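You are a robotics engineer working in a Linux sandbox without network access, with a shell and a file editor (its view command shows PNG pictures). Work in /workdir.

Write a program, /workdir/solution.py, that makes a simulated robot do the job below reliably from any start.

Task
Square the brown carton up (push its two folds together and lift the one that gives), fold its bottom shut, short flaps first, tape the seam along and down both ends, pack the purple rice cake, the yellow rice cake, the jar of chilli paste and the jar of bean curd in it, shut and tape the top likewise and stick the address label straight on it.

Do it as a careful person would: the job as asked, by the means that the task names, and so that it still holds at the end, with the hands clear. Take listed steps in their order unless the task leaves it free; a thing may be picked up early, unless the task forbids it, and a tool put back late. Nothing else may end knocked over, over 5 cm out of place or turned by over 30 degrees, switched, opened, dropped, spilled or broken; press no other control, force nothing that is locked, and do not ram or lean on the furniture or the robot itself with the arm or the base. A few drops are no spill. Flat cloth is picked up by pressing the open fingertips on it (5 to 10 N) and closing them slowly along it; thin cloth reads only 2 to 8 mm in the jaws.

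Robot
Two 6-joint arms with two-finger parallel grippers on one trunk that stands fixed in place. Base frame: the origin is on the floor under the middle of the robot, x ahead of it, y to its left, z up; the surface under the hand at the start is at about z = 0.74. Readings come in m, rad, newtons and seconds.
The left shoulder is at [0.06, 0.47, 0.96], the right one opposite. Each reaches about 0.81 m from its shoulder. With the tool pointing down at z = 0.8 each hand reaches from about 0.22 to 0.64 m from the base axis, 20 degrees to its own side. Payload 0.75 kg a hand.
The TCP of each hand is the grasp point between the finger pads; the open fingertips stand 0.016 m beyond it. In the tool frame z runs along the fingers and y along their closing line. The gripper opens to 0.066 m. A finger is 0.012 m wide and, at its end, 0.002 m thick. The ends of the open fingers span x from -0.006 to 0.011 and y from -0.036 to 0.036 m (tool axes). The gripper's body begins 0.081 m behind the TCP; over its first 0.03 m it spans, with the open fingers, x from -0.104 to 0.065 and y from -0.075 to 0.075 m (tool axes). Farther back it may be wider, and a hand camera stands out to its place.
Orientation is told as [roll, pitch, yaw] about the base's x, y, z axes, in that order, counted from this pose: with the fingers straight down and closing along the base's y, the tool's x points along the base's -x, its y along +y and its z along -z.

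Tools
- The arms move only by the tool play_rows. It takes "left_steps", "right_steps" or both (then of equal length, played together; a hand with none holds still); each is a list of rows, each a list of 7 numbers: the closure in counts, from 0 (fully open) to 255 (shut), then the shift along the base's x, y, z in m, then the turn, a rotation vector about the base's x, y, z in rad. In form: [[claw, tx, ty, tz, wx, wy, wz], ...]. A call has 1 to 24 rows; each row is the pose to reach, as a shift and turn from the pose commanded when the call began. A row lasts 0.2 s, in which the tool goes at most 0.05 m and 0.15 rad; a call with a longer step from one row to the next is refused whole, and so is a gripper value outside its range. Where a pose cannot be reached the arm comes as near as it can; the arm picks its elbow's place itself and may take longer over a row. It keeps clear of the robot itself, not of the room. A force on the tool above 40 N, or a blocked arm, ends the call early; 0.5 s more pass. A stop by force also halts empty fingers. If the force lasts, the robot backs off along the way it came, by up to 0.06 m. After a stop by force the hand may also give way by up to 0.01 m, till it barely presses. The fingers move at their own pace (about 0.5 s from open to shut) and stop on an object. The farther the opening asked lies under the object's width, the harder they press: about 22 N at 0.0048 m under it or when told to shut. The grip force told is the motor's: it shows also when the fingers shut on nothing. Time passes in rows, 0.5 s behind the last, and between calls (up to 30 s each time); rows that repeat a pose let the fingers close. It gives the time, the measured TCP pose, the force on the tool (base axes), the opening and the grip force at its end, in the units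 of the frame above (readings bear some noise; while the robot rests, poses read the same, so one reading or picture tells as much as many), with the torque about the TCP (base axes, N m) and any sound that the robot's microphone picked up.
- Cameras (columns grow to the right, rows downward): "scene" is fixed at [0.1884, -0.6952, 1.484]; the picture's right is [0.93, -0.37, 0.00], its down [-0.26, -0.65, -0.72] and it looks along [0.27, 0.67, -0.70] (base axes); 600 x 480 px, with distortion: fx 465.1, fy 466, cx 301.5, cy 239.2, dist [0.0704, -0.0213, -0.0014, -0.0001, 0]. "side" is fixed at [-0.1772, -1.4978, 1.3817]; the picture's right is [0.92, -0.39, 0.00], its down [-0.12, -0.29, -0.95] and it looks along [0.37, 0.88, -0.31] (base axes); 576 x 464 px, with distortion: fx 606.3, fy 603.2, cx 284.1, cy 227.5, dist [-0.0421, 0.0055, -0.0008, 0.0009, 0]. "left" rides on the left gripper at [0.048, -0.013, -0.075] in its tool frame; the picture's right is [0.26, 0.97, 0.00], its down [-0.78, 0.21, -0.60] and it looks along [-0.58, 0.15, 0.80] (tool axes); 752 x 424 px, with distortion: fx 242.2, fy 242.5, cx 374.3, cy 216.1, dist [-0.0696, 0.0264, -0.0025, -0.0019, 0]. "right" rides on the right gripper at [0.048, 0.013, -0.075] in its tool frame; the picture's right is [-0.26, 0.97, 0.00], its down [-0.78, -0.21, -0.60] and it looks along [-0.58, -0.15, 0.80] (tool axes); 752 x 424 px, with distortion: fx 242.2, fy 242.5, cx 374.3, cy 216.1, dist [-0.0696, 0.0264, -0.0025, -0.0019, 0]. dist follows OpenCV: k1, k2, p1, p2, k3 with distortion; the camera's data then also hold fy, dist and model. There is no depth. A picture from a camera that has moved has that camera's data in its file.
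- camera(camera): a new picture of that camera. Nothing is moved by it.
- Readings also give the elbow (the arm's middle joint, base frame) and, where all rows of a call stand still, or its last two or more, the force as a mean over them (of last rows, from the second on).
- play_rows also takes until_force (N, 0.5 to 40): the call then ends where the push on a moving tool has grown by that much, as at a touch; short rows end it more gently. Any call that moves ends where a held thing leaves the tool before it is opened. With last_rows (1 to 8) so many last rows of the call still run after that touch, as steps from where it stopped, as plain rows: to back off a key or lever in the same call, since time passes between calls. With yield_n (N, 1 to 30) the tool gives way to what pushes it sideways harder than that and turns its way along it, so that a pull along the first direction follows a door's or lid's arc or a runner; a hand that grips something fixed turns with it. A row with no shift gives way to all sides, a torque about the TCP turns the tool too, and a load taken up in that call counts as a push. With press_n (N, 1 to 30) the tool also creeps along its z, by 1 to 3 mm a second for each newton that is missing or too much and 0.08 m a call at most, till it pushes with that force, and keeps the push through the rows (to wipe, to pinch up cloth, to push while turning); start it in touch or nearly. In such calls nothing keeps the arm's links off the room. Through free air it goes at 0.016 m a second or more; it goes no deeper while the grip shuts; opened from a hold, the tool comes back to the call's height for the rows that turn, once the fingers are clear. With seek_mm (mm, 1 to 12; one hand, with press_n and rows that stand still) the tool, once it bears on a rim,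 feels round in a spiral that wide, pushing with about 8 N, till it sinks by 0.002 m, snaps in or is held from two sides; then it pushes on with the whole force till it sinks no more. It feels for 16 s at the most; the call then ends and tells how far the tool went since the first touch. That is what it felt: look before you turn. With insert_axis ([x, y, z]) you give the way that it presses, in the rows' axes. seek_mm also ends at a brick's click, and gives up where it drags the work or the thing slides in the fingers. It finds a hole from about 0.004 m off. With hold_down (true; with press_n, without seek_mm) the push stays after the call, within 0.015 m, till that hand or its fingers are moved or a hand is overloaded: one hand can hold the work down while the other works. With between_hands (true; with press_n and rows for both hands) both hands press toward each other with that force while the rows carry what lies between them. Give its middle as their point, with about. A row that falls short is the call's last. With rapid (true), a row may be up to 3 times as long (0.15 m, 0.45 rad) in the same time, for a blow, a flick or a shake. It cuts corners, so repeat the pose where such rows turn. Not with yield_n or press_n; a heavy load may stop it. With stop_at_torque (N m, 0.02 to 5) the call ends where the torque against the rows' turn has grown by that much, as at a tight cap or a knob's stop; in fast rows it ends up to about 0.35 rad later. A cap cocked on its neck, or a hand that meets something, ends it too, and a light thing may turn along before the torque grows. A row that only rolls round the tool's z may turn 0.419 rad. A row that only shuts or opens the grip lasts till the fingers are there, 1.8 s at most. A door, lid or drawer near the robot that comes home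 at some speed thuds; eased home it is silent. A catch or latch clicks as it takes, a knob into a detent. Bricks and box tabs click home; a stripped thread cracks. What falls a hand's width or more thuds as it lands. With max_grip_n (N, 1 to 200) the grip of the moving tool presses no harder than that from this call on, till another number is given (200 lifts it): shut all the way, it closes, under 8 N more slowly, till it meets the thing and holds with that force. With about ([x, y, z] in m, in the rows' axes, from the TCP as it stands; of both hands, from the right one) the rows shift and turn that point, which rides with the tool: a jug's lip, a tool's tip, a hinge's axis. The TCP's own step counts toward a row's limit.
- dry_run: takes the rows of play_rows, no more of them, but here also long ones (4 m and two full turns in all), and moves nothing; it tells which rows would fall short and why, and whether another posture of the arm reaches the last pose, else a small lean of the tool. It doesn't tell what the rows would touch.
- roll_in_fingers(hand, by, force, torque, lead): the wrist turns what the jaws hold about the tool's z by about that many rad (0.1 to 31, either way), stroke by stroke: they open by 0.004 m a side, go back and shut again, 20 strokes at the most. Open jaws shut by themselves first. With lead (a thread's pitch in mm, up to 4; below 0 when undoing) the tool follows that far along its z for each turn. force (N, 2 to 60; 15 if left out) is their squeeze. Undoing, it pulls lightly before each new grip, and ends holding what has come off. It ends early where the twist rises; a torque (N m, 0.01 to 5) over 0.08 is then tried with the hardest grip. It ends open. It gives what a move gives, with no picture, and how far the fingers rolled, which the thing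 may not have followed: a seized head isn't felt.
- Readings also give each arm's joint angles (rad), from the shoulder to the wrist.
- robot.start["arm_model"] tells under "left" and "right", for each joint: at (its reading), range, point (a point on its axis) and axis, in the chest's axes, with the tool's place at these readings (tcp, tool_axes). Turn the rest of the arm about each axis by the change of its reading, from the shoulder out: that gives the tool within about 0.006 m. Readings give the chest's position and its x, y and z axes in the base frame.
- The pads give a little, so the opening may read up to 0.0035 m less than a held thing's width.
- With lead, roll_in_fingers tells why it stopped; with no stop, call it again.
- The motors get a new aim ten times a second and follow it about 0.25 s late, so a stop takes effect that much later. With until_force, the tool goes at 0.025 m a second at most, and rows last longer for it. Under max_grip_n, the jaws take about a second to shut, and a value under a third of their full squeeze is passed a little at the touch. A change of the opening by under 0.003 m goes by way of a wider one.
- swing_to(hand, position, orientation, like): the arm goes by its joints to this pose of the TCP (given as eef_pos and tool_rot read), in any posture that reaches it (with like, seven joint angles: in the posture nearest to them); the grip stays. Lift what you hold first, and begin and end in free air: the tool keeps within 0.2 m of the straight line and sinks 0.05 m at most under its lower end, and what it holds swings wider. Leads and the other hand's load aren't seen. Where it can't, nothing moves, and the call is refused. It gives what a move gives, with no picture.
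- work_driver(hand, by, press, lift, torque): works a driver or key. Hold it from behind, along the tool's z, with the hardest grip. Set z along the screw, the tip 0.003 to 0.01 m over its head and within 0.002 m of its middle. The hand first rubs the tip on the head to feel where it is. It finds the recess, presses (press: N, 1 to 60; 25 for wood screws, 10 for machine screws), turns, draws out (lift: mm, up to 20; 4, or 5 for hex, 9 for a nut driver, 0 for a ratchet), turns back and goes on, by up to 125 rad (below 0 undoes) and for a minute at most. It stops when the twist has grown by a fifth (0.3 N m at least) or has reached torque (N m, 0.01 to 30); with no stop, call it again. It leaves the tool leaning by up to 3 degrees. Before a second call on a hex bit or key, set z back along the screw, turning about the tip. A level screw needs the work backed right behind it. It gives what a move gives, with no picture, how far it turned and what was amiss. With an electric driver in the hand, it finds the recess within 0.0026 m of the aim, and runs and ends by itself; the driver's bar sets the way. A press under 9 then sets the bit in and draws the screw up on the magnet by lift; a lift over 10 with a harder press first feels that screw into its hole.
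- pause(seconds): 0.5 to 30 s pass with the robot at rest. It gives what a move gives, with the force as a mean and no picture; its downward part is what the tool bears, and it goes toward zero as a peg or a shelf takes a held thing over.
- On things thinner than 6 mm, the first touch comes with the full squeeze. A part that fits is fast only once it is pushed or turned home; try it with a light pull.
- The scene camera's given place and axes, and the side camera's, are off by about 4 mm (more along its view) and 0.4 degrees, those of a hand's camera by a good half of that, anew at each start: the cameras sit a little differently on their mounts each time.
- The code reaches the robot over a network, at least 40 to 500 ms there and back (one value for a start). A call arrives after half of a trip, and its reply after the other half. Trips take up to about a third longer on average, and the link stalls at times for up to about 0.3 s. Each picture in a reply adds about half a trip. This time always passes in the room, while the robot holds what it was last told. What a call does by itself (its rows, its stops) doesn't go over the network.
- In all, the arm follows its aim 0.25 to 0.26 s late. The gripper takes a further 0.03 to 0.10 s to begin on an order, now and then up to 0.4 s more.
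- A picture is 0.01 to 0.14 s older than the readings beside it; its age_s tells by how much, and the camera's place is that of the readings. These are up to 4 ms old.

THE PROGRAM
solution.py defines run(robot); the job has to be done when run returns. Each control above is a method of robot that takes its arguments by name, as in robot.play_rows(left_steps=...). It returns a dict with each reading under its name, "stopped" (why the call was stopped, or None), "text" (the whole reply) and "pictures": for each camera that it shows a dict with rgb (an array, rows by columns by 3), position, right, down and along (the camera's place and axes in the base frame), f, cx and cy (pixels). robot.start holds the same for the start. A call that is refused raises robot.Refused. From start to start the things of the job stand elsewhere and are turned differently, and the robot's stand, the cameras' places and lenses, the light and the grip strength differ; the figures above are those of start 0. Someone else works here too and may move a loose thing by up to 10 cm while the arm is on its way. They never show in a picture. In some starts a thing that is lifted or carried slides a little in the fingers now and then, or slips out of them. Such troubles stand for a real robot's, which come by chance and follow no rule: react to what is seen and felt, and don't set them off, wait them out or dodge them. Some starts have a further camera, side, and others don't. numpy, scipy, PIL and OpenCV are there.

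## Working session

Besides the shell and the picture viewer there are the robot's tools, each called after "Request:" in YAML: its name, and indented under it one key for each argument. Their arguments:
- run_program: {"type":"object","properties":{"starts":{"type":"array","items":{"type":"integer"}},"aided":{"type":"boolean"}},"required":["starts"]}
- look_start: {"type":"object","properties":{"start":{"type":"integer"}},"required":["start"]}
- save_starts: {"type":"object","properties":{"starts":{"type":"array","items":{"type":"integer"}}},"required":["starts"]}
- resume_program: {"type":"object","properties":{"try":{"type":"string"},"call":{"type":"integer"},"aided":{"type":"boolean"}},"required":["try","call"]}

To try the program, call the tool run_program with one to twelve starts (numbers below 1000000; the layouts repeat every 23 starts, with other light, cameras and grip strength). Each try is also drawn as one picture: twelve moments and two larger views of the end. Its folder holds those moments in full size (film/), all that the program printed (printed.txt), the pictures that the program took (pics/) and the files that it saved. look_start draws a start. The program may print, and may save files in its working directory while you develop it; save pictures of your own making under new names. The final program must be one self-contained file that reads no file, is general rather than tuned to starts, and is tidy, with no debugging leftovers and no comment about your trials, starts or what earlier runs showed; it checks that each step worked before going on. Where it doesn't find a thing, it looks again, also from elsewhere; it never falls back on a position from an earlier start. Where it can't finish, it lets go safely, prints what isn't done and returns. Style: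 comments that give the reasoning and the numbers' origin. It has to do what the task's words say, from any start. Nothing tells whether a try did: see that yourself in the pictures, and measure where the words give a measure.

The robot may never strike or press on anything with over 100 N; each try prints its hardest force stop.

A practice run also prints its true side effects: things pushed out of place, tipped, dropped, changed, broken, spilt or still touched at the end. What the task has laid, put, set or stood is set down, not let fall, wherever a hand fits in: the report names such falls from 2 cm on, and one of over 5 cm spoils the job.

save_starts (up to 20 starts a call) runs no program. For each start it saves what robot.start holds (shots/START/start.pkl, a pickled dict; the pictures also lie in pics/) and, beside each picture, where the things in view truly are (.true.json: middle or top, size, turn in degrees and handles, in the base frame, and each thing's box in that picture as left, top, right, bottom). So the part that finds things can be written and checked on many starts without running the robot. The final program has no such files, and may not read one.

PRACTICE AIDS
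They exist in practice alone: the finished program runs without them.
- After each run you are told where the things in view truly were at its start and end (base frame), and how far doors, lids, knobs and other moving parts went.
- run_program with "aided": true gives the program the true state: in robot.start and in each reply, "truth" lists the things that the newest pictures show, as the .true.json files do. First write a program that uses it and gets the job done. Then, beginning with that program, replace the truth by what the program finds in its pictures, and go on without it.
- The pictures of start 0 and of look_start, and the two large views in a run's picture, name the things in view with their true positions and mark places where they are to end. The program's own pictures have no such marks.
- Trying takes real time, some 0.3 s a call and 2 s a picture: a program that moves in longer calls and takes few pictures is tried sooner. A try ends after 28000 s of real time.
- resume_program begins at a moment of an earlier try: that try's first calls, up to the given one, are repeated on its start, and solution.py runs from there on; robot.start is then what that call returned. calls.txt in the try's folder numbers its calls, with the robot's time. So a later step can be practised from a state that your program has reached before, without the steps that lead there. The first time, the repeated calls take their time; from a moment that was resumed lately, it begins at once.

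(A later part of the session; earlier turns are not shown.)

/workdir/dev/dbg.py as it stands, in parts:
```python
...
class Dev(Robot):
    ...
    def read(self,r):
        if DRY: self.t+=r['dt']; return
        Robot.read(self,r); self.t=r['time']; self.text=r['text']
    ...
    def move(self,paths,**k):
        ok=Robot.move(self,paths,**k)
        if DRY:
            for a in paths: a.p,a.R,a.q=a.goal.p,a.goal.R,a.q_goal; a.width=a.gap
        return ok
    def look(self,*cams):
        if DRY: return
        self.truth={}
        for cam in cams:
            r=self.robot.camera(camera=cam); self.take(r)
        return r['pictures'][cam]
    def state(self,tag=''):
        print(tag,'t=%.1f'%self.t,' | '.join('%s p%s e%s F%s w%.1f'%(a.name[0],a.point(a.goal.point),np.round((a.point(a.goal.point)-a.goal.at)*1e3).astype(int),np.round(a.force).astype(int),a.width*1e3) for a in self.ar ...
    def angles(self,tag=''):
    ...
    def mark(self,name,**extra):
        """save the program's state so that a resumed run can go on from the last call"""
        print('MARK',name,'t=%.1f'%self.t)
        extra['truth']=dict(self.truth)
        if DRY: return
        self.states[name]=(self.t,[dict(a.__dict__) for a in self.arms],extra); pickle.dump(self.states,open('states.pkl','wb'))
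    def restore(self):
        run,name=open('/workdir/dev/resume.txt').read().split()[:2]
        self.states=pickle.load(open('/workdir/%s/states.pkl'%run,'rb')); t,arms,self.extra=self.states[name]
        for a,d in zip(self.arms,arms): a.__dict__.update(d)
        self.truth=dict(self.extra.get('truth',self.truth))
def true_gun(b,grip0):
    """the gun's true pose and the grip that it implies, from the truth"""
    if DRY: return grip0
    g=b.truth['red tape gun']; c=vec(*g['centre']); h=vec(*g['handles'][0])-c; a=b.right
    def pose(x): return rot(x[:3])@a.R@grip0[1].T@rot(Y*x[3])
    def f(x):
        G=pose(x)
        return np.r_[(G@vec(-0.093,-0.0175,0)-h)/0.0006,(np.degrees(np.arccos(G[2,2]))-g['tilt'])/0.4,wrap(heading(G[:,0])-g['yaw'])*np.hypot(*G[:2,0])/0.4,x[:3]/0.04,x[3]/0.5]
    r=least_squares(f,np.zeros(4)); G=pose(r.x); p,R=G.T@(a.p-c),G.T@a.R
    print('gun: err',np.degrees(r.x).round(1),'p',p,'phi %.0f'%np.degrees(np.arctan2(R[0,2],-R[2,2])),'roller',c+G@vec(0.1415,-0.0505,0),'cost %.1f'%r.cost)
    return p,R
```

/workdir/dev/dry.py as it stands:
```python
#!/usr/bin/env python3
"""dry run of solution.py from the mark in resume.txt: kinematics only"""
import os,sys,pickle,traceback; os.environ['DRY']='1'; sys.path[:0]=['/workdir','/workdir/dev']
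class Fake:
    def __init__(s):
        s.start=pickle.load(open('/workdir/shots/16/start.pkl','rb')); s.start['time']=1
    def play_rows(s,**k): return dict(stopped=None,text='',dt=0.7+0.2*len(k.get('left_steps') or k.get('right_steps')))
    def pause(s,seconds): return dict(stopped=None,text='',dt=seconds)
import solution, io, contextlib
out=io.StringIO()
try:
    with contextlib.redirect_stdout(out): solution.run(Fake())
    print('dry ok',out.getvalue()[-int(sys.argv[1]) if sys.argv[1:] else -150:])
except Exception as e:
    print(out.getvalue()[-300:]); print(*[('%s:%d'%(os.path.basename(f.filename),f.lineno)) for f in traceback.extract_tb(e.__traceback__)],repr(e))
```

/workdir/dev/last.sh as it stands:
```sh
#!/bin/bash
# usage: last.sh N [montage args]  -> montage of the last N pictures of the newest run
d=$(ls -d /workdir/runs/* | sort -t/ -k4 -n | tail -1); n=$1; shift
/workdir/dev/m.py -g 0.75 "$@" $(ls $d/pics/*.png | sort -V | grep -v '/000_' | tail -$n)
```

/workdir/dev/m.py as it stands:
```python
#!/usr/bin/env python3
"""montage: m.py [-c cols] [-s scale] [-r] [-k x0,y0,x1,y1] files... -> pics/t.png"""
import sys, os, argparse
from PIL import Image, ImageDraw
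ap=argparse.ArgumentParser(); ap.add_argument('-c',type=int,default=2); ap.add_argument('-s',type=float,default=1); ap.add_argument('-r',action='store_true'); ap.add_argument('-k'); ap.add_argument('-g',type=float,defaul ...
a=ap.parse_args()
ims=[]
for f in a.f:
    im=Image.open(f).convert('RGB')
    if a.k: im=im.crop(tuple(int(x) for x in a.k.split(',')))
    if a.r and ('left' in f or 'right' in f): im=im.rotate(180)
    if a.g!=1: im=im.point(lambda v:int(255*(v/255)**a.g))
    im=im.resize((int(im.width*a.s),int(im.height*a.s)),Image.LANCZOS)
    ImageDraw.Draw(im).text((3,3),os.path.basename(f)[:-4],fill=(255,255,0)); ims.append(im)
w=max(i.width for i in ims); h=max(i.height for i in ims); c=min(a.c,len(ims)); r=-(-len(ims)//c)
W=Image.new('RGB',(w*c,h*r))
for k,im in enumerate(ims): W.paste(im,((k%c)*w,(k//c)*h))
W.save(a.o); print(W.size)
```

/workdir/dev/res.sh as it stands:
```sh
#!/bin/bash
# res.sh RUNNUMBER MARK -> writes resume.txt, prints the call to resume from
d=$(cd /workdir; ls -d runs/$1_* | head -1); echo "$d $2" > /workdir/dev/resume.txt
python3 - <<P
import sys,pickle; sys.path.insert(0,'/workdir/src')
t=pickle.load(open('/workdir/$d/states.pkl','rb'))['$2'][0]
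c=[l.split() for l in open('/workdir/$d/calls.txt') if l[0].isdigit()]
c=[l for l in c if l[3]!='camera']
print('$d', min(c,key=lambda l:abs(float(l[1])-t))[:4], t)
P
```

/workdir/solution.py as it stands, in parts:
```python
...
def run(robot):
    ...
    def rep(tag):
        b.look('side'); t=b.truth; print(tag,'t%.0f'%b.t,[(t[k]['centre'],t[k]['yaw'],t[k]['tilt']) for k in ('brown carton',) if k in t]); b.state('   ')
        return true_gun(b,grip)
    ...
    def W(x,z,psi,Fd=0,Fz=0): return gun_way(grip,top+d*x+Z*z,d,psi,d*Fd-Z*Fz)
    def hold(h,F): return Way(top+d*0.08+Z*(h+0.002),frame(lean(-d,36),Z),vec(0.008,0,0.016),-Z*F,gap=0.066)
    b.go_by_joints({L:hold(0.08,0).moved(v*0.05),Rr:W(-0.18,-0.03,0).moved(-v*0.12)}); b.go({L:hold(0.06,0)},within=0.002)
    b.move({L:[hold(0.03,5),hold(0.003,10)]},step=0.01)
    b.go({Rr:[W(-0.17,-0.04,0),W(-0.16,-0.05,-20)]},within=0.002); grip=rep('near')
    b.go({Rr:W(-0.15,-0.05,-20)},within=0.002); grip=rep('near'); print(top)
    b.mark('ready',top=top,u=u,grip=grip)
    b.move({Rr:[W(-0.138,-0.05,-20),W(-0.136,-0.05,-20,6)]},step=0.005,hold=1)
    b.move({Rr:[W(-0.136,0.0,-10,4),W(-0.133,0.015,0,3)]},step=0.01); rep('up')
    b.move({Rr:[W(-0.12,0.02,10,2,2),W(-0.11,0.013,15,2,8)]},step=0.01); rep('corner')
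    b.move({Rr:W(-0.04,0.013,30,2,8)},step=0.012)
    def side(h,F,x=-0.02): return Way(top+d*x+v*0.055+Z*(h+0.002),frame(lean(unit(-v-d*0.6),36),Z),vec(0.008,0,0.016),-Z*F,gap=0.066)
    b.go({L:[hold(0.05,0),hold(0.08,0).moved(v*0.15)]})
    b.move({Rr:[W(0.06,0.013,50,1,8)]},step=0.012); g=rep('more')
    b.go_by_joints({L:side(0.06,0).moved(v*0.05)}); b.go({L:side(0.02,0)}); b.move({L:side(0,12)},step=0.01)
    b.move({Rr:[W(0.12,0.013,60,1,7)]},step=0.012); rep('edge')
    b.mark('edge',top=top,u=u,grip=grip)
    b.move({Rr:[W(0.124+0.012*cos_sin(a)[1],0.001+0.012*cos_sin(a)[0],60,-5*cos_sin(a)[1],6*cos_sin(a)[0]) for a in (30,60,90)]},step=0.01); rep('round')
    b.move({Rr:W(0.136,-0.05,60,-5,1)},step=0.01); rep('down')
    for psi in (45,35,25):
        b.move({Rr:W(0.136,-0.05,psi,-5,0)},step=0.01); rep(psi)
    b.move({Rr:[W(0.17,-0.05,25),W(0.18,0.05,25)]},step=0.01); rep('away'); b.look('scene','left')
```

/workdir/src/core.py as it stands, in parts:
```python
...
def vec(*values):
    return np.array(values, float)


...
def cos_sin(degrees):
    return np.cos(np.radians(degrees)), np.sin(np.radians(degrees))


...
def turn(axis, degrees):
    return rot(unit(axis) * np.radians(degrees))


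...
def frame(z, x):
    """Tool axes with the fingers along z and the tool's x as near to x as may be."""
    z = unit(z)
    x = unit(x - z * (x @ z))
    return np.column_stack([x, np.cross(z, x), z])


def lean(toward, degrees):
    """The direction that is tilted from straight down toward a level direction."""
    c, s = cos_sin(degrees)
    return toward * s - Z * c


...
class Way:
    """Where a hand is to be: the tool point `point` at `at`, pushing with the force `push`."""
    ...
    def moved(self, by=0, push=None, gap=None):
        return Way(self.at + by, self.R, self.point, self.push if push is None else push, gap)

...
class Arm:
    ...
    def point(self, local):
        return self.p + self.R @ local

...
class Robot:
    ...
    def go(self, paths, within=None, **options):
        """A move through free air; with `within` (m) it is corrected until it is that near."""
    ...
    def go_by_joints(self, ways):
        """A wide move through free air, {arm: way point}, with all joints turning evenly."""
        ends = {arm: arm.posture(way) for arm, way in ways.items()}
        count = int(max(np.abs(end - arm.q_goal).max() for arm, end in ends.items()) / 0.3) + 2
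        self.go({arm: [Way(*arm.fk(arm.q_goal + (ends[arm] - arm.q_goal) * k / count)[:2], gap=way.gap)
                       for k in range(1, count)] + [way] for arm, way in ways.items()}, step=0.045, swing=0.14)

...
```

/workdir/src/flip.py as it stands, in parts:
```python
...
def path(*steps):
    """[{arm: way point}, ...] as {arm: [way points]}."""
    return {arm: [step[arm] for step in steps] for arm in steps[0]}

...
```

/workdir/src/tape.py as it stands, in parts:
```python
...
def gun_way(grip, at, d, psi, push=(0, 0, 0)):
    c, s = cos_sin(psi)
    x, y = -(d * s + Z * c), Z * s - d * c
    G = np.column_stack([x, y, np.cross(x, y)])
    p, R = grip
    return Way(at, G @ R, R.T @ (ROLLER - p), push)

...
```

View /workdir/pics/t.png

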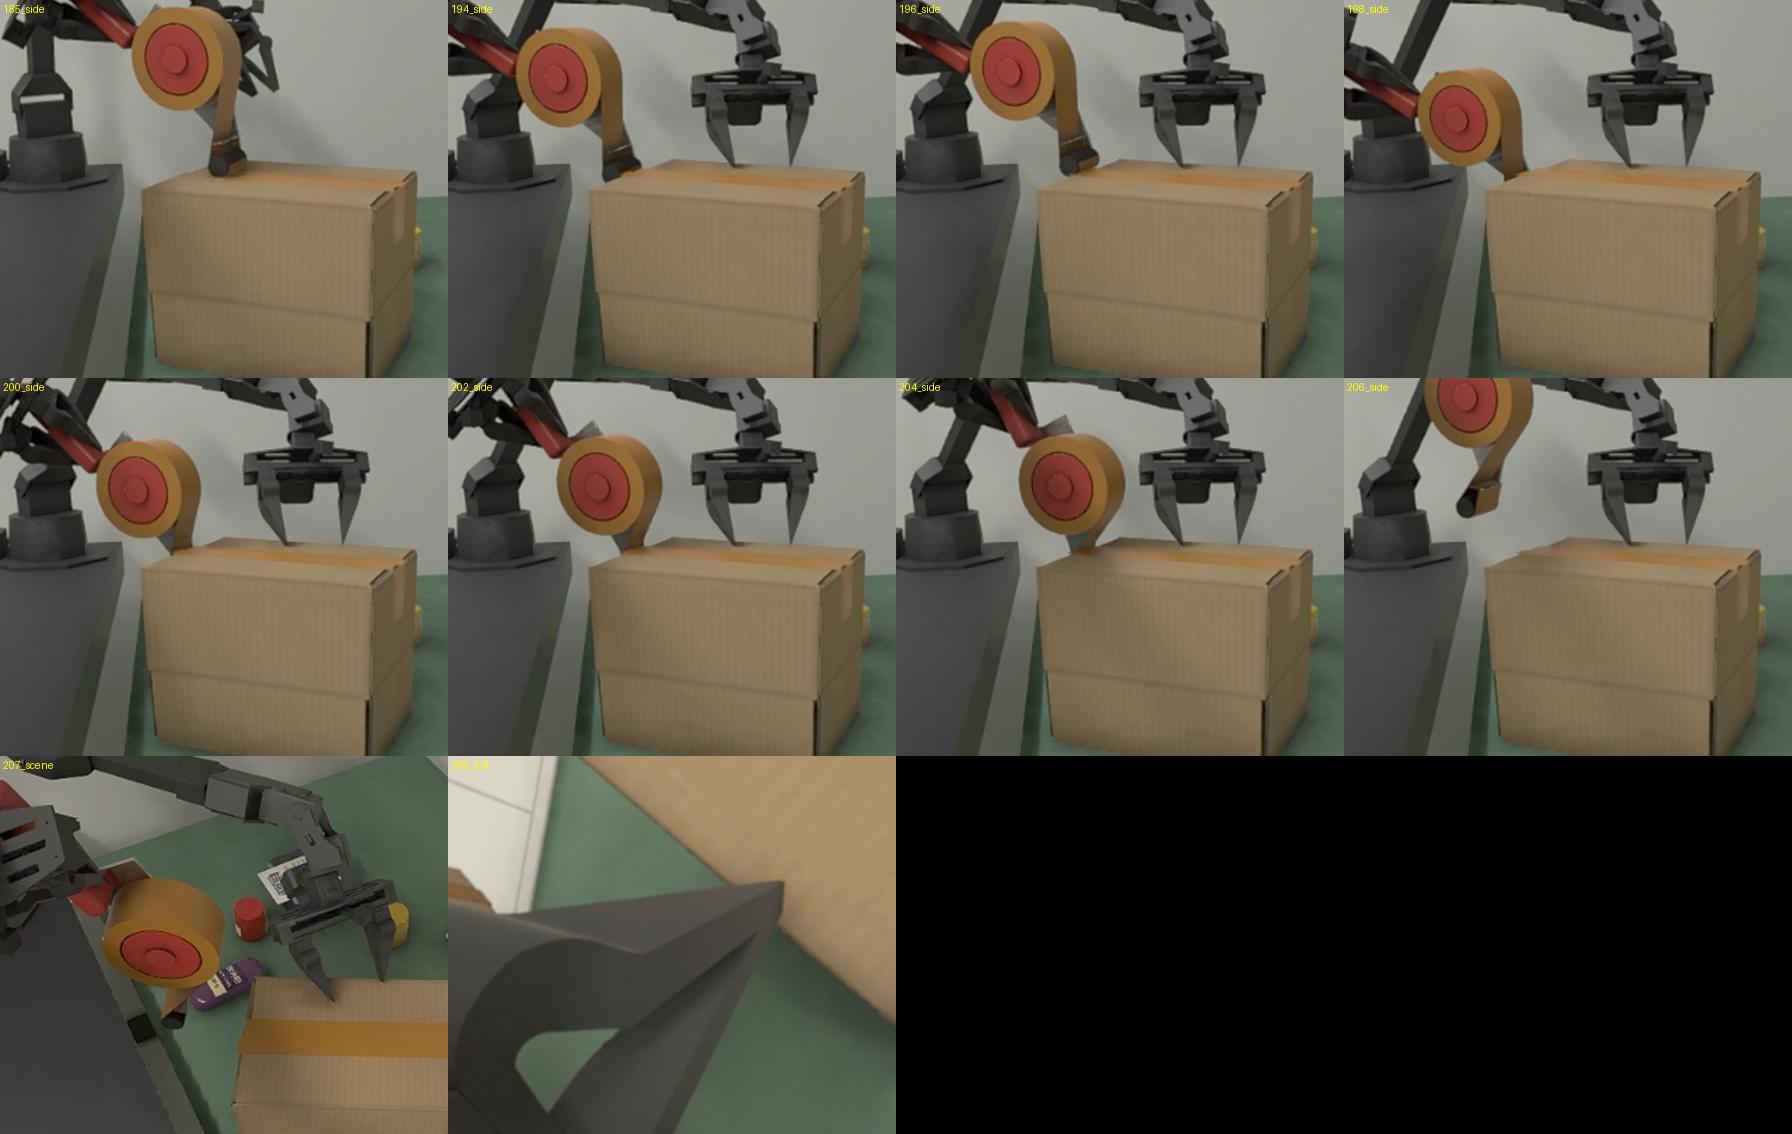

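```bash
cd /workdir; tail -5 runs/046_start16/calls.txt | cut -c1-150; python3 - <<'E'
s=open('solution.py').read()
s=s.replace("b.look('scene','left')","""b.mark('taped',top=top,u=u,grip=grip)
    b.go({Rr:W(0.1,0.1,25).moved(-v*0.25),L:side(0.08,0)})
    b.go_by_joints({L:Way(top+d*0.2+v*0.1+Z*0.02,frame(lean(-v,10),-u))}); b.look('left','right','side')
    b.go_by_joints({L:Way(top+d*0.2+v*0.03+Z*0.0,frame(lean(u,25),-u))}); b.look('left')""")
s=s.replace("rep('up')","pass").replace("rep('corner')","pass").replace("g=rep('more')","pass").replace("; rep('round')","").replace("; rep('edge')","").replace("rep(psi)","pass").replace("rep('down')","b.look('right')").replace("; pass\n    b.move({Rr:[W(0.17","; b.look('right')\n    b.move({Rr:[W(0.17")
open('solution.py','w').write(s)
E
dev/dry.py
```

```text
167 259.4 s camera
168 263.1 s play_rows
169 263.1 s camera
170 263.3 s camera
171 263.4 s camera
dry ok 81], -30.0, 90)]
    t=82.8 l p[ 0.44  -0.048  0.939] e[0 0 0] F[ 3 -3  7] w66.0 | r p[0.24  0.005 0.986] e[0 0 0] F[-1 -3 17] w0.0
MARK taped t=82.8
```

Request:
resume_program:
  try: "041_start16"
  call: 111
  aided: true

```text
start 16: the program ran to its end; ended at 270 s after 60 calls; force stops 0; side effects: pc gun is still touched; picture: runs/047_start16/film.png
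truly, at the start (base frame, m): brown carton middle [0.41, -0.015, 0.742], turned -90.0 degrees; purple rice cake middle [0.335, 0.185, 0.758], turned -87.0 degrees; brown carton inside top [0.36, -0.015, 0.828], turned -90.0 degrees; yellow rice cake middle [0.302, 0.298, 0.758], turned -35.0 degrees; jar of chilli paste middle [0.42, 0.278, 0.769], turned 174.0 degrees; jar of bean curd middle [0.616, 0.156, 0.769], turned 180.0 degrees; address label middle [0.515, 0.285, 0.815], turned -90.0 degrees; brown carton left bottom flap middle [0.315, 0.02, 0.749], turned to 0.0 degrees (shut 90.0, open 0.0); brown carton front bottom flap middle [0.311, -0.015, 0.742], turned to 0.0 degrees (shut 90.0, open 0.0); brown carton left wall middle [0.41, 0.02, 0.749], turned to 2.0 degrees (shut 90.0, open 0.0); brown carton back bottom flap middle [0.311, -0.185, 0.752], turned to 0.0 degrees (shut 90.0, open 0.0); brown carton back wall middle [0.41, -0.185, 0.752], turned to 178.0 degrees (shut 90.0, open 0.0); brown carton left top flap middle [0.505, 0.02, 0.749], turned to 0.0 degrees (shut 90.0, open 0.0); brown carton front top flap middle [0.509, -0.015, 0.742], turned to 0.0 degrees (shut 90.0, open 0.0); brown carton right bottom flap middle [0.315, -0.22, 0.745], turned to -0.0 degrees (shut 90.0, open 0.0); brown carton right wall middle [0.41, -0.22, 0.745], turned to 2.0 degrees (shut 90.0, open 0.0)
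truly, at the end (base frame, m): brown carton middle [0.348, -0.164, 0.881], turned -30.0 degrees; purple rice cake middle [0.335, 0.185, 0.758], turned -87.0 degrees; brown carton inside top [0.391, -0.089, 0.931], turned -30.0 degrees; yellow rice cake middle [0.302, 0.298, 0.758], turned -35.0 degrees; jar of chilli paste middle [0.42, 0.278, 0.769], turned 174.0 degrees; jar of bean curd middle [0.616, 0.156, 0.769], turned 180.0 degrees; address label middle [0.515, 0.285, 0.815], turned -90.0 degrees; red tape gun middle [0.167, -0.24, 1.19], turned -25.0 degrees; brown carton left wall middle [0.289, -0.029, 0.881], turned to 87.7 degrees (shut 90.0, open 0.0); brown carton left bottom flap middle [0.326, -0.052, 0.933], turned to 90.0 degrees (shut 90.0, open 0.0); brown carton left top flap middle [0.289, -0.029, 0.787], turned to 0.0 degrees (shut 90.0, open 0.0); brown carton back bottom flap middle [0.419, -0.055, 0.937], turned to 90.3 degrees (shut 90.0, open 0.0); brown carton front bottom flap middle [0.369, -0.127, 0.937], turned to 90.2 degrees (shut 90.0, open 0.0); brown carton back wall middle [0.441, -0.018, 0.881], turned to 92.3 degrees (shut 90.0, open 0.0); brown carton back top flap middle [0.441, -0.018, 0.783], turned to 0.5 degrees (shut 90.0, open 0.0); brown carton front top flap middle [0.348, -0.163, 0.783], turned to 1.4 degrees (shut 90.0, open 0.0)
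truly, parts that move: brown carton left bottom flap turns from 90 (shut) to 0 (open) degrees: 0 at the start, 0 to 90.1 on the way, 90 at the end; brown carton front bottom flap turns from 90 (shut) to 0 (open) degrees: 0 at the start, 0 to 90.3 on the way, 90.2 at the end; brown carton left wall turns from 90 (shut) to 0 (open) degrees: 2 at the start, 2 to 87.8 on the way, 87.7 at the end; brown carton back bottom flap turns from 90 (shut) to 0 (open) degrees: 0 at the start, 0 to 90.3 on the way, 90.3 at the end; brown carton back wall turns from 90 (shut) to 0 (open) degrees: 178 at the start, 92.2 to 178 on the way, 92.3 at the end; brown carton left top flap turns from 90 (shut) to 0 (open) degrees: 0 at the start, 0 to 0 on the way, 0 at the end; brown carton front top flap turns from 90 (shut) to 0 (open) degrees: 0 at the start, -3.4 to 1.4 on the way, 1.4 at the end; brown carton right bottom flap turns from 90 (shut) to 0 (open) degrees: -0 at the start, -0 to 92.1 on the way, 91.9 at the end
lifted bbf=51 btf=2 bw=92 fbf=51 lbf=89 lw=88 rbf=92 rw=88 [([0.349, -0.161, 0.881], -30.0, 90), ([0.425, -0.421, 0.809], 11.0, 5)]
 t=186.1 l p[0.449 0.013 1.002] e[ 1  3 -6] F[ 1 -1 -2] w59.3 | r p[ 0.381 -0.455  0.813] e[ 1 -2 -1] F[ 0  0 -7] w21.4
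[ -1.   6. 150. 151.  12.  20.]
near t214 [([0.347, -0.164, 0.881], -30.0, 90)]
    t=214.1 l p[ 0.321 -0.045  0.945] e[-1  2  4] F[ 0  0 16] w64.7 | r p[ 0.524 -0.167  0.877] e[ -6   0 -10] F[-1 -1 -5] w21.4
gun: err [-0.8  0.3 -2.1 -1.1] p [-0.058 -0.018 -0.   ] phi 51 roller [ 0.52  -0.168  0.866] cost 2.2
near t217 [([0.347, -0.164, 0.881], -30.0, 90)]
    t=217.4 l p[ 0.321 -0.045  0.945] e[-1  2  4] F[-1  0 16] w64.7 | r p[ 0.516 -0.162  0.885] e[-5  0 -2] F[ 3  1 -3] w21.4
gun: err [ 0.2 -0.   0.4  0.3] p [-0.058 -0.019 -0.   ] phi 51 roller [ 0.517 -0.162  0.885] cost 0.3
[ 0.391 -0.087  0.936]
MARK ready t=217.4
MARK edge t=250.2
away t262 [([0.346, -0.166, 0.881], -30.0, 90)]
    t=262.1 l p[ 0.435 -0.045  0.94 ] e[-2  5  1] F[-1  2 18] w65.8 | r p[0.238 0.002 0.981] e[ 2 -1 -6] F[ 0 -6 -8] w22.1
gun: err [ 1.2  1.  -1.   2.2] p [-0.051 -0.018 -0.   ] phi 53 roller [0.234 0.013 0.985] cost 1.5
MARK taped t=262.1
```

```bash
cd /workdir && dev/last.sh 7 -c 3 -s 0.75
```

```text
(1692, 1044)
```

View /workdir/pics/t.png

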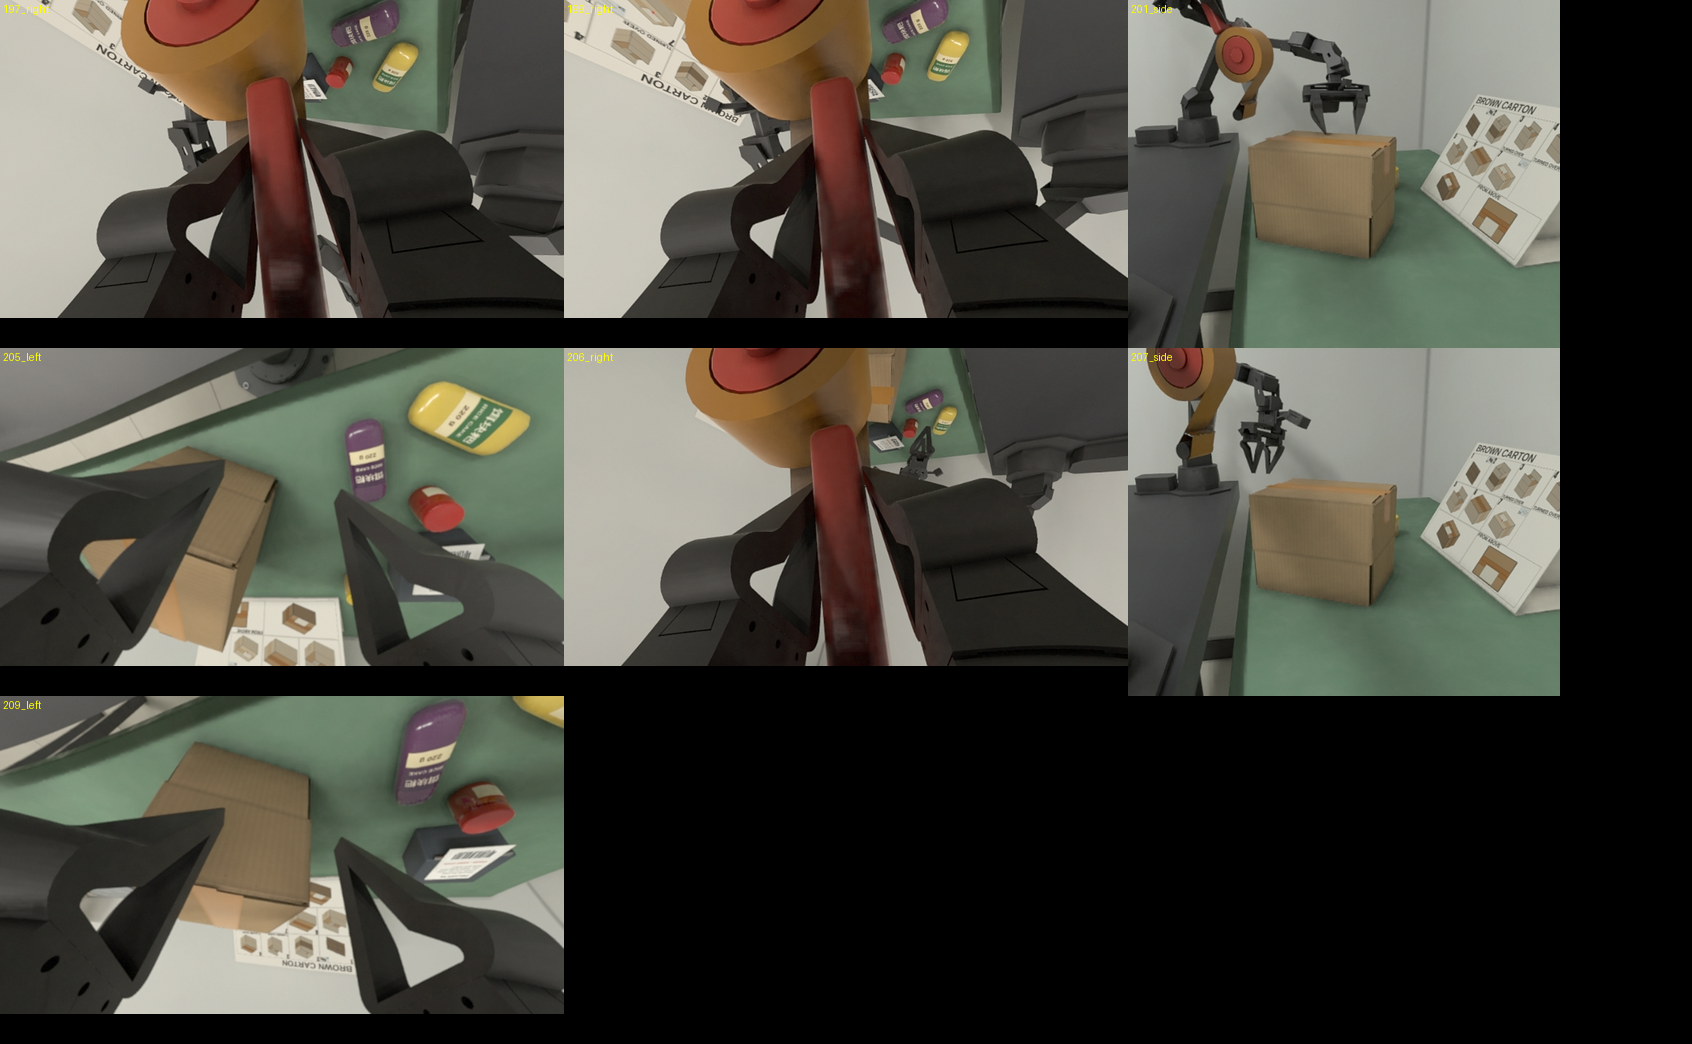

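```bash
cd /workdir && python3 - <<'E'
from PIL import Image
d='runs/047_start16/pics/'
L=[('209_left',(200,130,430,330),180),('207_side',(180,150,380,300),0),('205_left',(60,150,360,410),180)]
W=Image.new('RGB',(1800,560))
for k,(n,c,r) in enumerate(L):
    i=Image.open(d+n+'.png').crop(c).rotate(r); W.paste(i.resize((600,int(600*i.height/i.width)),Image.LANCZOS).point(lambda v:int(255*(v/255)**0.75)),(k*600,0))
W.save('pics/t.png')
E
```

```text
(no output)
```

View /workdir/pics/t.png

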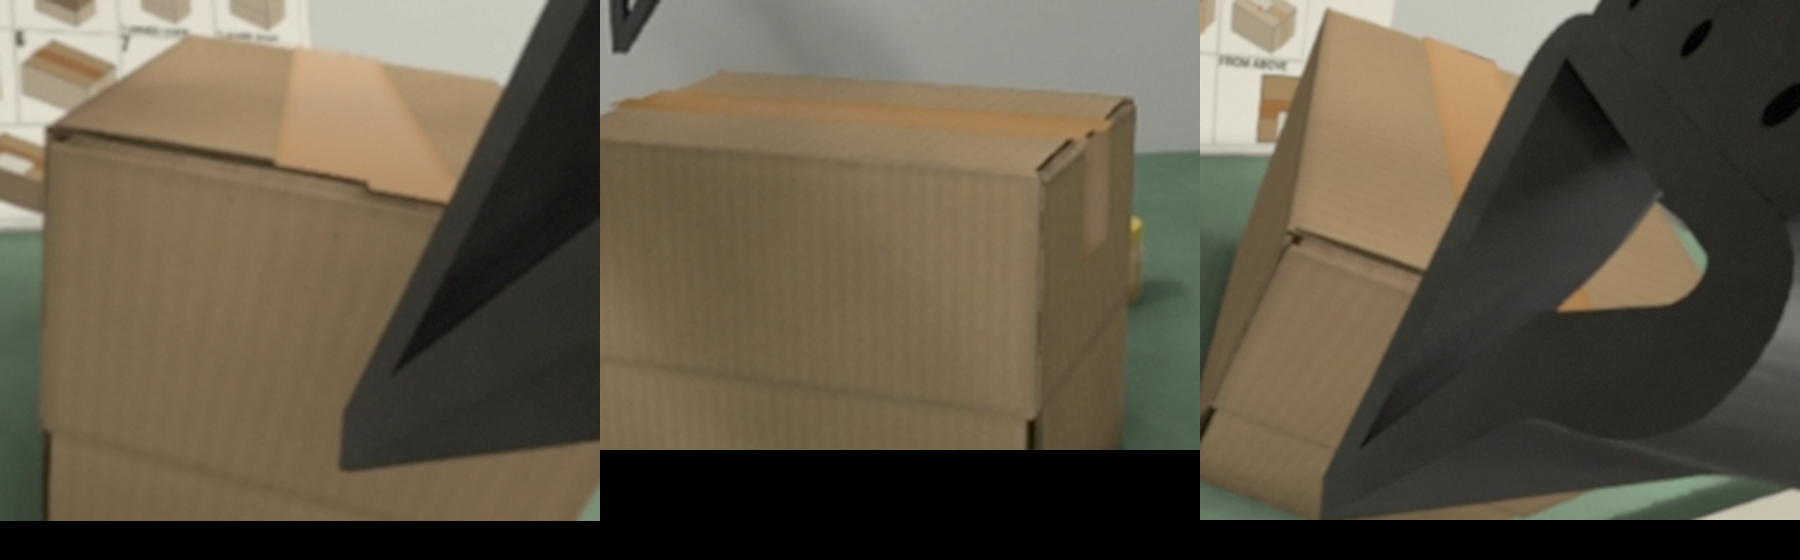

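```bash
cd /workdir && dev/res.sh 047 edge && cat > solution.py <<'E'
import sys; sys.path.insert(0,'/workdir/dev')
from dbg import *
from tape import *
def run(robot):
    b=Dev(robot); L,Rr=b.arms
    top,u,grip=[b.extra[k] for k in ('top','u','grip')]; v=np.cross(Z,u); d=-u
    def rep(tag):
        b.look('side'); g=true_gun(b,grip,top,d); b.state(tag); return g
    def W(x,z,psi,Fd=0,Fz=0): return gun_way(grip,top+d*x+Z*z,d,psi,d*Fd-Z*Fz)
    grip=rep('edge')
    b.move({Rr:[W(0.128,0.008,70,-2,2)]},step=0.01); rep('tilt')
    b.move({Rr:[W(0.134,-0.005,70,-7,2)]},step=0.005); rep('round')
    b.move({Rr:W(0.134,-0.03,70,-8,1)},step=0.005); rep('down')
    b.move({Rr:W(0.134,-0.055,70,-8,1)},step=0.005); rep('down')
    for psi in (50,35):
        b.move({Rr:W(0.134,-0.055,psi,-7,0)},step=0.01); rep(psi)
    b.move({Rr:[W(0.17,-0.05,35),W(0.18,0.05,35)]},step=0.01); rep('away')
    b.go({Rr:W(0.1,0.1,25).moved(-v*0.25),L:L.goal.moved(Z*0.08,push=Z*0)})
    b.go_by_joints({L:Way(top+d*0.2+v*0.0+Z*0.03,frame(lean(u,15),-u))}); b.look('left')
E
python3 - <<'E'
s=open('/workdir/dev/dbg.py').read()
s=s.replace("def true_gun(b,grip0):","def true_gun(b,grip0,top=None,d=None):").replace("print('gun: err',np.degrees(r.x).round(1),'p',p,'phi %.0f'%np.degrees(np.arctan2(R[0,2],-R[2,2])),'roller',c+G@vec(0.1415,-0.0505,0),'cost %.1f'%r.cost)",
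"""rl=c+G@vec(0.1415,-0.0505,0)
    if top is not None: rl=np.array([d,np.cross(Z,d),Z])@(rl-top)
    print('gun: phi %.0f'%np.degrees(np.arctan2(R[0,2],-R[2,2])),'roller',rl,'psi %.0f'%(np.degrees(np.arctan2(-G[:,0]@d,-G[2,0])) if top is not None else 0),'tilt',g['tilt'],end=' ')""")
s=s.replace("""print(tag,'t=%.1f'%self.t,' | '.join('%s p%s e%s F%s w%.1f'%(a.name[0],a.point(a.goal.point),np.round((a.point(a.goal.point)-a.goal.at)*1e3).astype(int),np.round(a.force).astype(int),a.width*1e3) for a in self.arms))""",
"""print(tag,'t=%.0f'%self.t,' | '.join('%s e%s F%s w%.0f'%(a.name[0],np.round((a.point(a.goal.point)-a.goal.at)*1e3).astype(int),np.round(a.force).astype(int),a.width*1e3) for a in self.arms))""")
open('/workdir/dev/dbg.py','w').write(s)
E
dev/dry.py
```

```text
runs/047_start16 ['153', '250.2', 's', 'play_rows'] 250.2
dry ok  F[ 2 -4 -4] w0
35 t=12 l e[-2  5  1] F[-1  0 18] w66 | r e[0 0 0] F[ 2 -4 -4] w0
away t=16 l e[-2  5  1] F[-1  0 18] w66 | r e[0 0 0] F[ 2 -4 -4] w0
```

Request:
resume_program:
  try: "047_start16"
  call: 153
  aided: true

```text
start 16: the program ran to its end; ended at 272 s after 18 calls; force stops 0; side effects: pc gun is still touched; picture: runs/048_start16/film.png
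truly, at the start (base frame, m): brown carton middle [0.41, -0.015, 0.742], turned -90.0 degrees; purple rice cake middle [0.335, 0.185, 0.758], turned -87.0 degrees; brown carton inside top [0.36, -0.015, 0.828], turned -90.0 degrees; yellow rice cake middle [0.302, 0.298, 0.758], turned -35.0 degrees; jar of chilli paste middle [0.42, 0.278, 0.769], turned 174.0 degrees; jar of bean curd middle [0.616, 0.156, 0.769], turned 180.0 degrees; address label middle [0.515, 0.285, 0.815], turned -90.0 degrees; brown carton left bottom flap middle [0.315, 0.02, 0.749], turned to 0.0 degrees (shut 90.0, open 0.0); brown carton front bottom flap middle [0.311, -0.015, 0.742], turned to 0.0 degrees (shut 90.0, open 0.0); brown carton left wall middle [0.41, 0.02, 0.749], turned to 2.0 degrees (shut 90.0, open 0.0); brown carton back bottom flap middle [0.311, -0.185, 0.752], turned to 0.0 degrees (shut 90.0, open 0.0); brown carton back wall middle [0.41, -0.185, 0.752], turned to 178.0 degrees (shut 90.0, open 0.0); brown carton left top flap middle [0.505, 0.02, 0.749], turned to 0.0 degrees (shut 90.0, open 0.0); brown carton front top flap middle [0.509, -0.015, 0.742], turned to 0.0 degrees (shut 90.0, open 0.0); brown carton right bottom flap middle [0.315, -0.22, 0.745], turned to -0.0 degrees (shut 90.0, open 0.0); brown carton right wall middle [0.41, -0.22, 0.745], turned to 2.0 degrees (shut 90.0, open 0.0)
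truly, at the end (base frame, m): brown carton middle [0.348, -0.162, 0.881], turned -30.0 degrees; purple rice cake middle [0.335, 0.185, 0.758], turned -87.0 degrees; brown carton inside top [0.391, -0.087, 0.931], turned -30.0 degrees; yellow rice cake middle [0.302, 0.298, 0.758], turned -35.0 degrees; jar of chilli paste middle [0.42, 0.278, 0.769], turned 174.0 degrees; jar of bean curd middle [0.616, 0.156, 0.769], turned 180.0 degrees; address label middle [0.515, 0.285, 0.815], turned -90.0 degrees; red tape gun middle [0.17, -0.244, 1.178], turned -34.0 degrees; brown carton left wall middle [0.288, -0.028, 0.881], turned to 87.8 degrees (shut 90.0, open 0.0); brown carton left bottom flap middle [0.325, -0.051, 0.933], turned to 90.0 degrees (shut 90.0, open 0.0); brown carton left top flap middle [0.288, -0.028, 0.787], turned to 0.0 degrees (shut 90.0, open 0.0); brown carton front bottom flap middle [0.369, -0.125, 0.937], turned to 90.2 degrees (shut 90.0, open 0.0); brown carton back bottom flap middle [0.418, -0.052, 0.937], turned to 90.3 degrees (shut 90.0, open 0.0); brown carton back wall middle [0.44, -0.015, 0.881], turned to 92.2 degrees (shut 90.0, open 0.0); brown carton right bottom flap middle [0.463, -0.126, 0.932], turned to 91.9 degrees (shut 90.0, open 0.0); brown carton back top flap middle [0.439, -0.015, 0.783], turned to 0.3 degrees (shut 90.0, open 0.0)
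truly, parts that move: brown carton left bottom flap turns from 90 (shut) to 0 (open) degrees: 0 at the start, 0 to 90.1 on the way, 90 at the end; brown carton front bottom flap turns from 90 (shut) to 0 (open) degrees: 0 at the start, 0 to 90.3 on the way, 90.2 at the end; brown carton left wall turns from 90 (shut) to 0 (open) degrees: 2 at the start, 2 to 87.8 on the way, 87.8 at the end; brown carton back bottom flap turns from 90 (shut) to 0 (open) degrees: 0 at the start, 0 to 90.3 on the way, 90.3 at the end; brown carton back wall turns from 90 (shut) to 0 (open) degrees: 178 at the start, 92.2 to 178 on the way, 92.2 at the end; brown carton left top flap turns from 90 (shut) to 0 (open) degrees: 0 at the start, 0 to 0 on the way, 0 at the end; brown carton front top flap turns from 90 (shut) to 0 (open) degrees: 0 at the start, -3.4 to 0 on the way, -0.8 at the end; brown carton right bottom flap turns from 90 (shut) to 0 (open) degrees: -0 at the start, -0 to 92.1 on the way, 91.9 at the end
gun: phi 55 roller [ 0.138 -0.008 -0.001] psi 59 tilt 92 edge t=250 l e[-2  5  1] F[-1  0 18] w66 | r e[-10   0 -23] F[ 2 -4 -4] w22
gun: phi 55 roller [ 0.132  0.002 -0.004] psi 68 tilt 91 tilt t=252 l e[-2  5  1] F[ 0  1 19] w66 | r e[ -3   0 -10] F[-2 -2 -5] w22
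gun: phi 55 roller [ 0.131  0.005 -0.012] psi 69 tilt 90 round t=253 l e[-2  5  1] F[ 0  0 18] w66 | r e[ 2 -5 -6] F[-3 -1 -4] w22
gun: phi 55 roller [ 0.132  0.005 -0.041] psi 68 tilt 90 down t=255 l e[-2  4  1] F[ 1 -1 18] w66 | r e[ 3 -7 -5] F[-5  3 -2] w22
gun: phi 55 roller [ 0.131  0.004 -0.066] psi 68 tilt 90 down t=257 l e[-2  4  1] F[ 1 -1 18] w65 | r e[ 5 -7 -4] F[-5  2 -2] w22
gun: phi 54 roller [ 0.13   0.002 -0.068] psi 48 tilt 89 50 t=259 l e[-2  4  2] F[ 1  0 18] w65 | r e[12 -8 -2] F[-4  6 -4] w22
gun: phi 53 roller [ 0.137  0.003 -0.06 ] psi 33 tilt 88 35 t=261 l e[-1  4  2] F[ 1 -1 17] w65 | r e[10 -1  4] F[-6  9  1] w22
gun: phi 54 roller [0.191 0.003 0.035] psi 30 tilt 89 away t=265 l e[-1  4  2] F[ 1  1 18] w66 | r e[ 2 -1 -5] F[ 0 -4 -7] w22
```

```bash
cd /workdir && d=$(ls -d runs/* | tail -1); dev/last.sh 9 -c 9 -k 100,60,260,260 -s 1.2 -o pics/u.png;  dev/last.sh 1 -r -s 1.3; python3 -c "
from PIL import Image
a=Image.open('pics/u.png');b=Image.open('pics/t.png');W=Image.new('RGB',(a.width,a.height+b.height));W.paste(a);W.paste(b,(0,a.height));W.save('pics/t.png')"
```

```text
(1728, 240)
(977, 551)
```

View /workdir/pics/t.png

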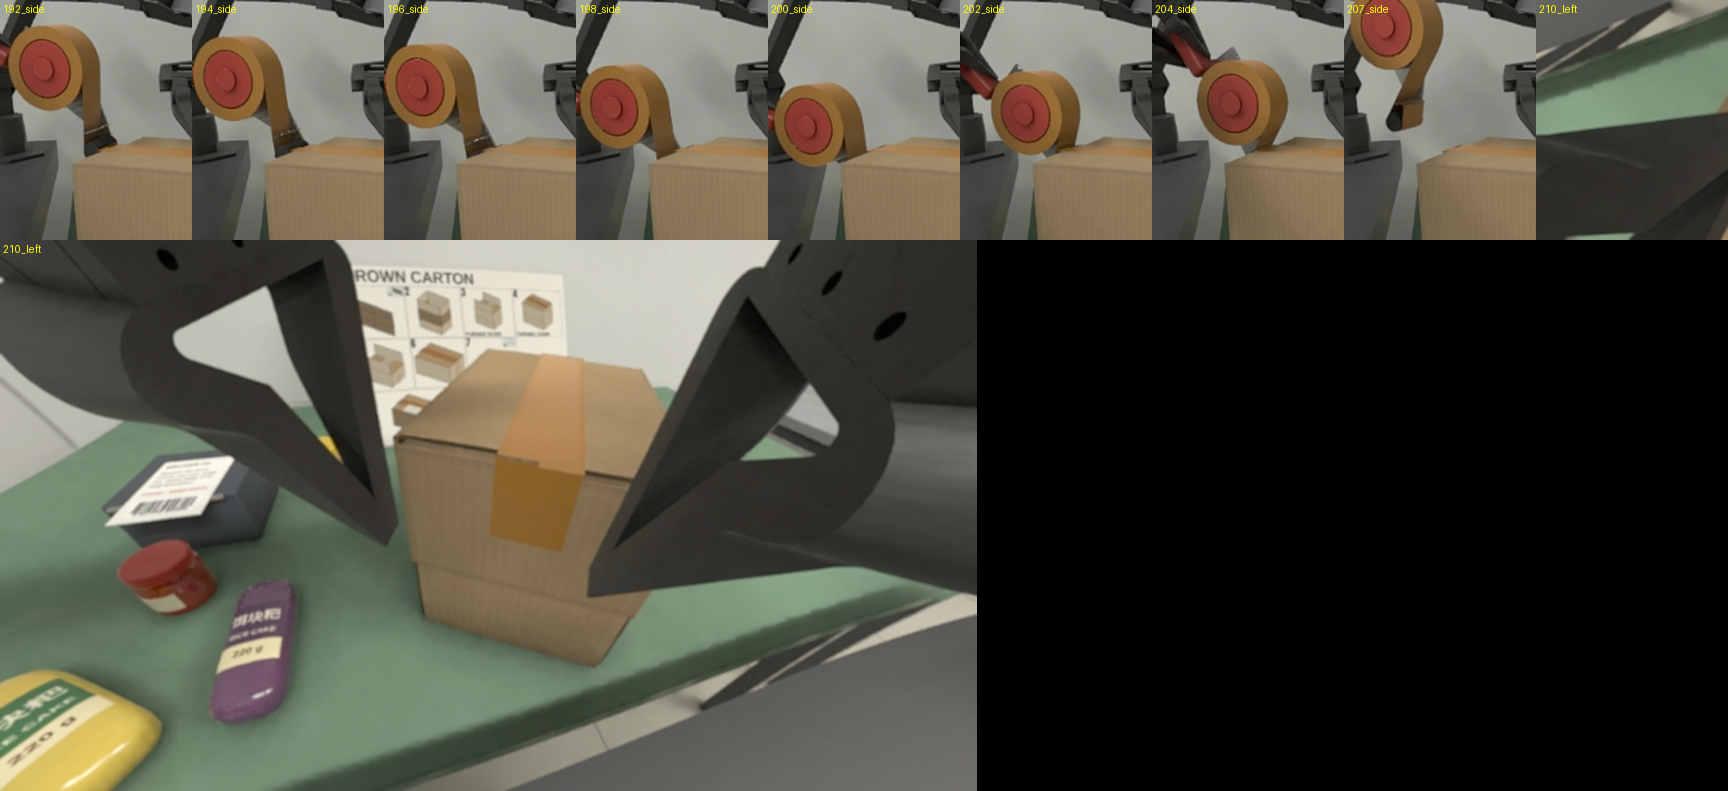

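```bash
cd /workdir; dev/res.sh 038 upside; cat runs/038_start16/solution.py | tail -32
```

```text
runs/038_start16 ['64', '104.4', 's', 'play_rows'] 104.4
    for a in b.arms: a.adrift=True
    b.go({b.right: b.right.goal.moved(Z*0.03+u*0.03), b.left:b.left.goal.moved(Z*0.01)})
    stand_up(b,vec(*c['centre']),u,vec(0.38,-0.08,TABLE),-Y)
    b.look('side'); c=b.truth['brown carton']; u=turn(Z,c['yaw'])@X; v=np.cross(Z,u)
    top=vec(*c['centre'])+v*WIDTH/2+Z*0.0555; print('top',top)
    b.mark('upside')
    def rep(tag):
        b.look('side'); b.angles('%s t%.0f'%(tag,b.t)); b.state('   ')
    def short(a,ang,r=0.06,F=0):
        i=u*a.side; c,s=cos_sin(ang); n=Z*s-i*c
        return Way(top-Z*0.004-i*LENGTH/2+(i*s+Z*c)*r+n*0.003, frame(lean(i,np.interp(ang,[60,150],[32,3])),i), vec(np.interp(ang,[60,120],[0.008,-0.006]),0,0.016),-n*F,gap=0.01)
    b.go_by_joints({a:short(a,-25).moved(Z*0.06-u*a.side*0.02,gap=0.01) for a in b.arms})
    b.go({a:short(a,-20) for a in b.arms},within=0.002); rep('ready')
    s=-10
    for e in (150,170):
        b.move({a:[short(a,t,F=3) for t in np.arange(s,e+1,10)] for a in b.arms},step=0.02); rep(('fold',e)); s=70
        if e==150: robot.pause(seconds=3); rep('held')
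        b.move({a:[short(a,t) for t in np.arange(e,59,-10)] for a in b.arms},step=0.02); rep('back')
    b.mark('shorts',top=top,u=u)
    c=b.truth['brown carton']; u=turn(Z,c['yaw'])@X; v=np.cross(Z,u)
    top=vec(*c['centre'])+v*WIDTH/2+Z*0.0555
    def long(a,ang,r=0.065,F=0):
        i=v*a.side; c,s=cos_sin(ang)
        return Way(top-u*a.side*0.03-i*WIDTH/2+(i*s+Z*c)*r+(Z*s*0.003-i*c*0.008), frame(lean(u*a.side,40),Z), vec(0.0,0,0.016),(i*c-Z*s)*F,gap=0.0)
    b.go({a:[a.goal.moved(Z*0.085-u*a.side*0.02), long(a,-20).moved(Z*0.05,gap=0), long(a,-20)] for a in b.arms},within=0.002); rep('ready')
    s=-20
    for e in (15,30,45,60,75,90):
        if not b.move({a:[long(a,t) for t in np.arange(s,e+1,5)] for a in b.arms},step=0.02): return
        rep(('fold',e)); s=e
        if abs(L.force[0])>15: return
    b.move({a:long(a,90,F=5) for a in b.arms}); rep('pressed')
    b.mark('longs',top=top,u=u)
```

```bash
cd /workdir && cat > solution.py <<'E'
import sys; sys.path.insert(0,'/workdir/dev')
from dbg import *
from tape import *
def run(robot):
    b=Dev(robot); L,Rr=b.arms
    b.look('side')
    c=b.truth.get('brown carton') or dict(centre=[0.3,-0.08,0.881],yaw=-90); u=turn(Z,c['yaw'])@X; v=np.cross(Z,u)
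    top=vec(*c['centre'])+v*WIDTH/2+Z*0.0555
    def rep(tag):
        b.look('left','right'); print(tag,'t%.0f'%b.t,[b.truth.get(k+' bottom flap',{}).get('now') for k in ('left','right')])
    def short(a,ang,r=0.06,F=0):
        i=u*a.side; c,s=cos_sin(ang); n=Z*s-i*c
        return Way(top-Z*0.004-i*LENGTH/2+(i*s+Z*c)*r+n*0.003, frame(lean(i,np.interp(ang,[60,150],[32,3])),i), vec(np.interp(ang,[60,120],[0.008,-0.006]),0,0.016),-n*F,gap=0.01)
    b.go_by_joints({a:short(a,-25).moved(Z*0.06-u*a.side*0.02,gap=0.01) for a in b.arms})
    b.go({a:short(a,-20) for a in b.arms},within=0.002)
    def down(arms,s,e): b.move({a:[short(a,t,F=3) for t in np.linspace(s,e,8)] for a in arms},step=0.02)
    def up(arms,e): b.move({a:[short(a,t) for t in np.linspace(e,45,6)] for a in arms},step=0.02)
    down(b.arms,-10,122); rep('down'); up(b.arms,122); rep('  up')
    for n in (1,3,8,12):
        down(b.arms,50,122)
        for _ in range(n):
            up([Rr],122); down([Rr],50,122)
        rep('down'); up(b.arms,122); rep('  up')
    robot.pause(seconds=30); rep('later')
    down(b.arms,50,135); robot.pause(seconds=30); rep('down'); up(b.arms,135); rep('  up')
E
dev/dry.py
```

```text
dry ok None, None]
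  up t74 [None, None]
down t126 [None, None]
  up t128 [None, None]
later t128 [None, None]
down t131 [None, None]
  up t133 [None, None]
```

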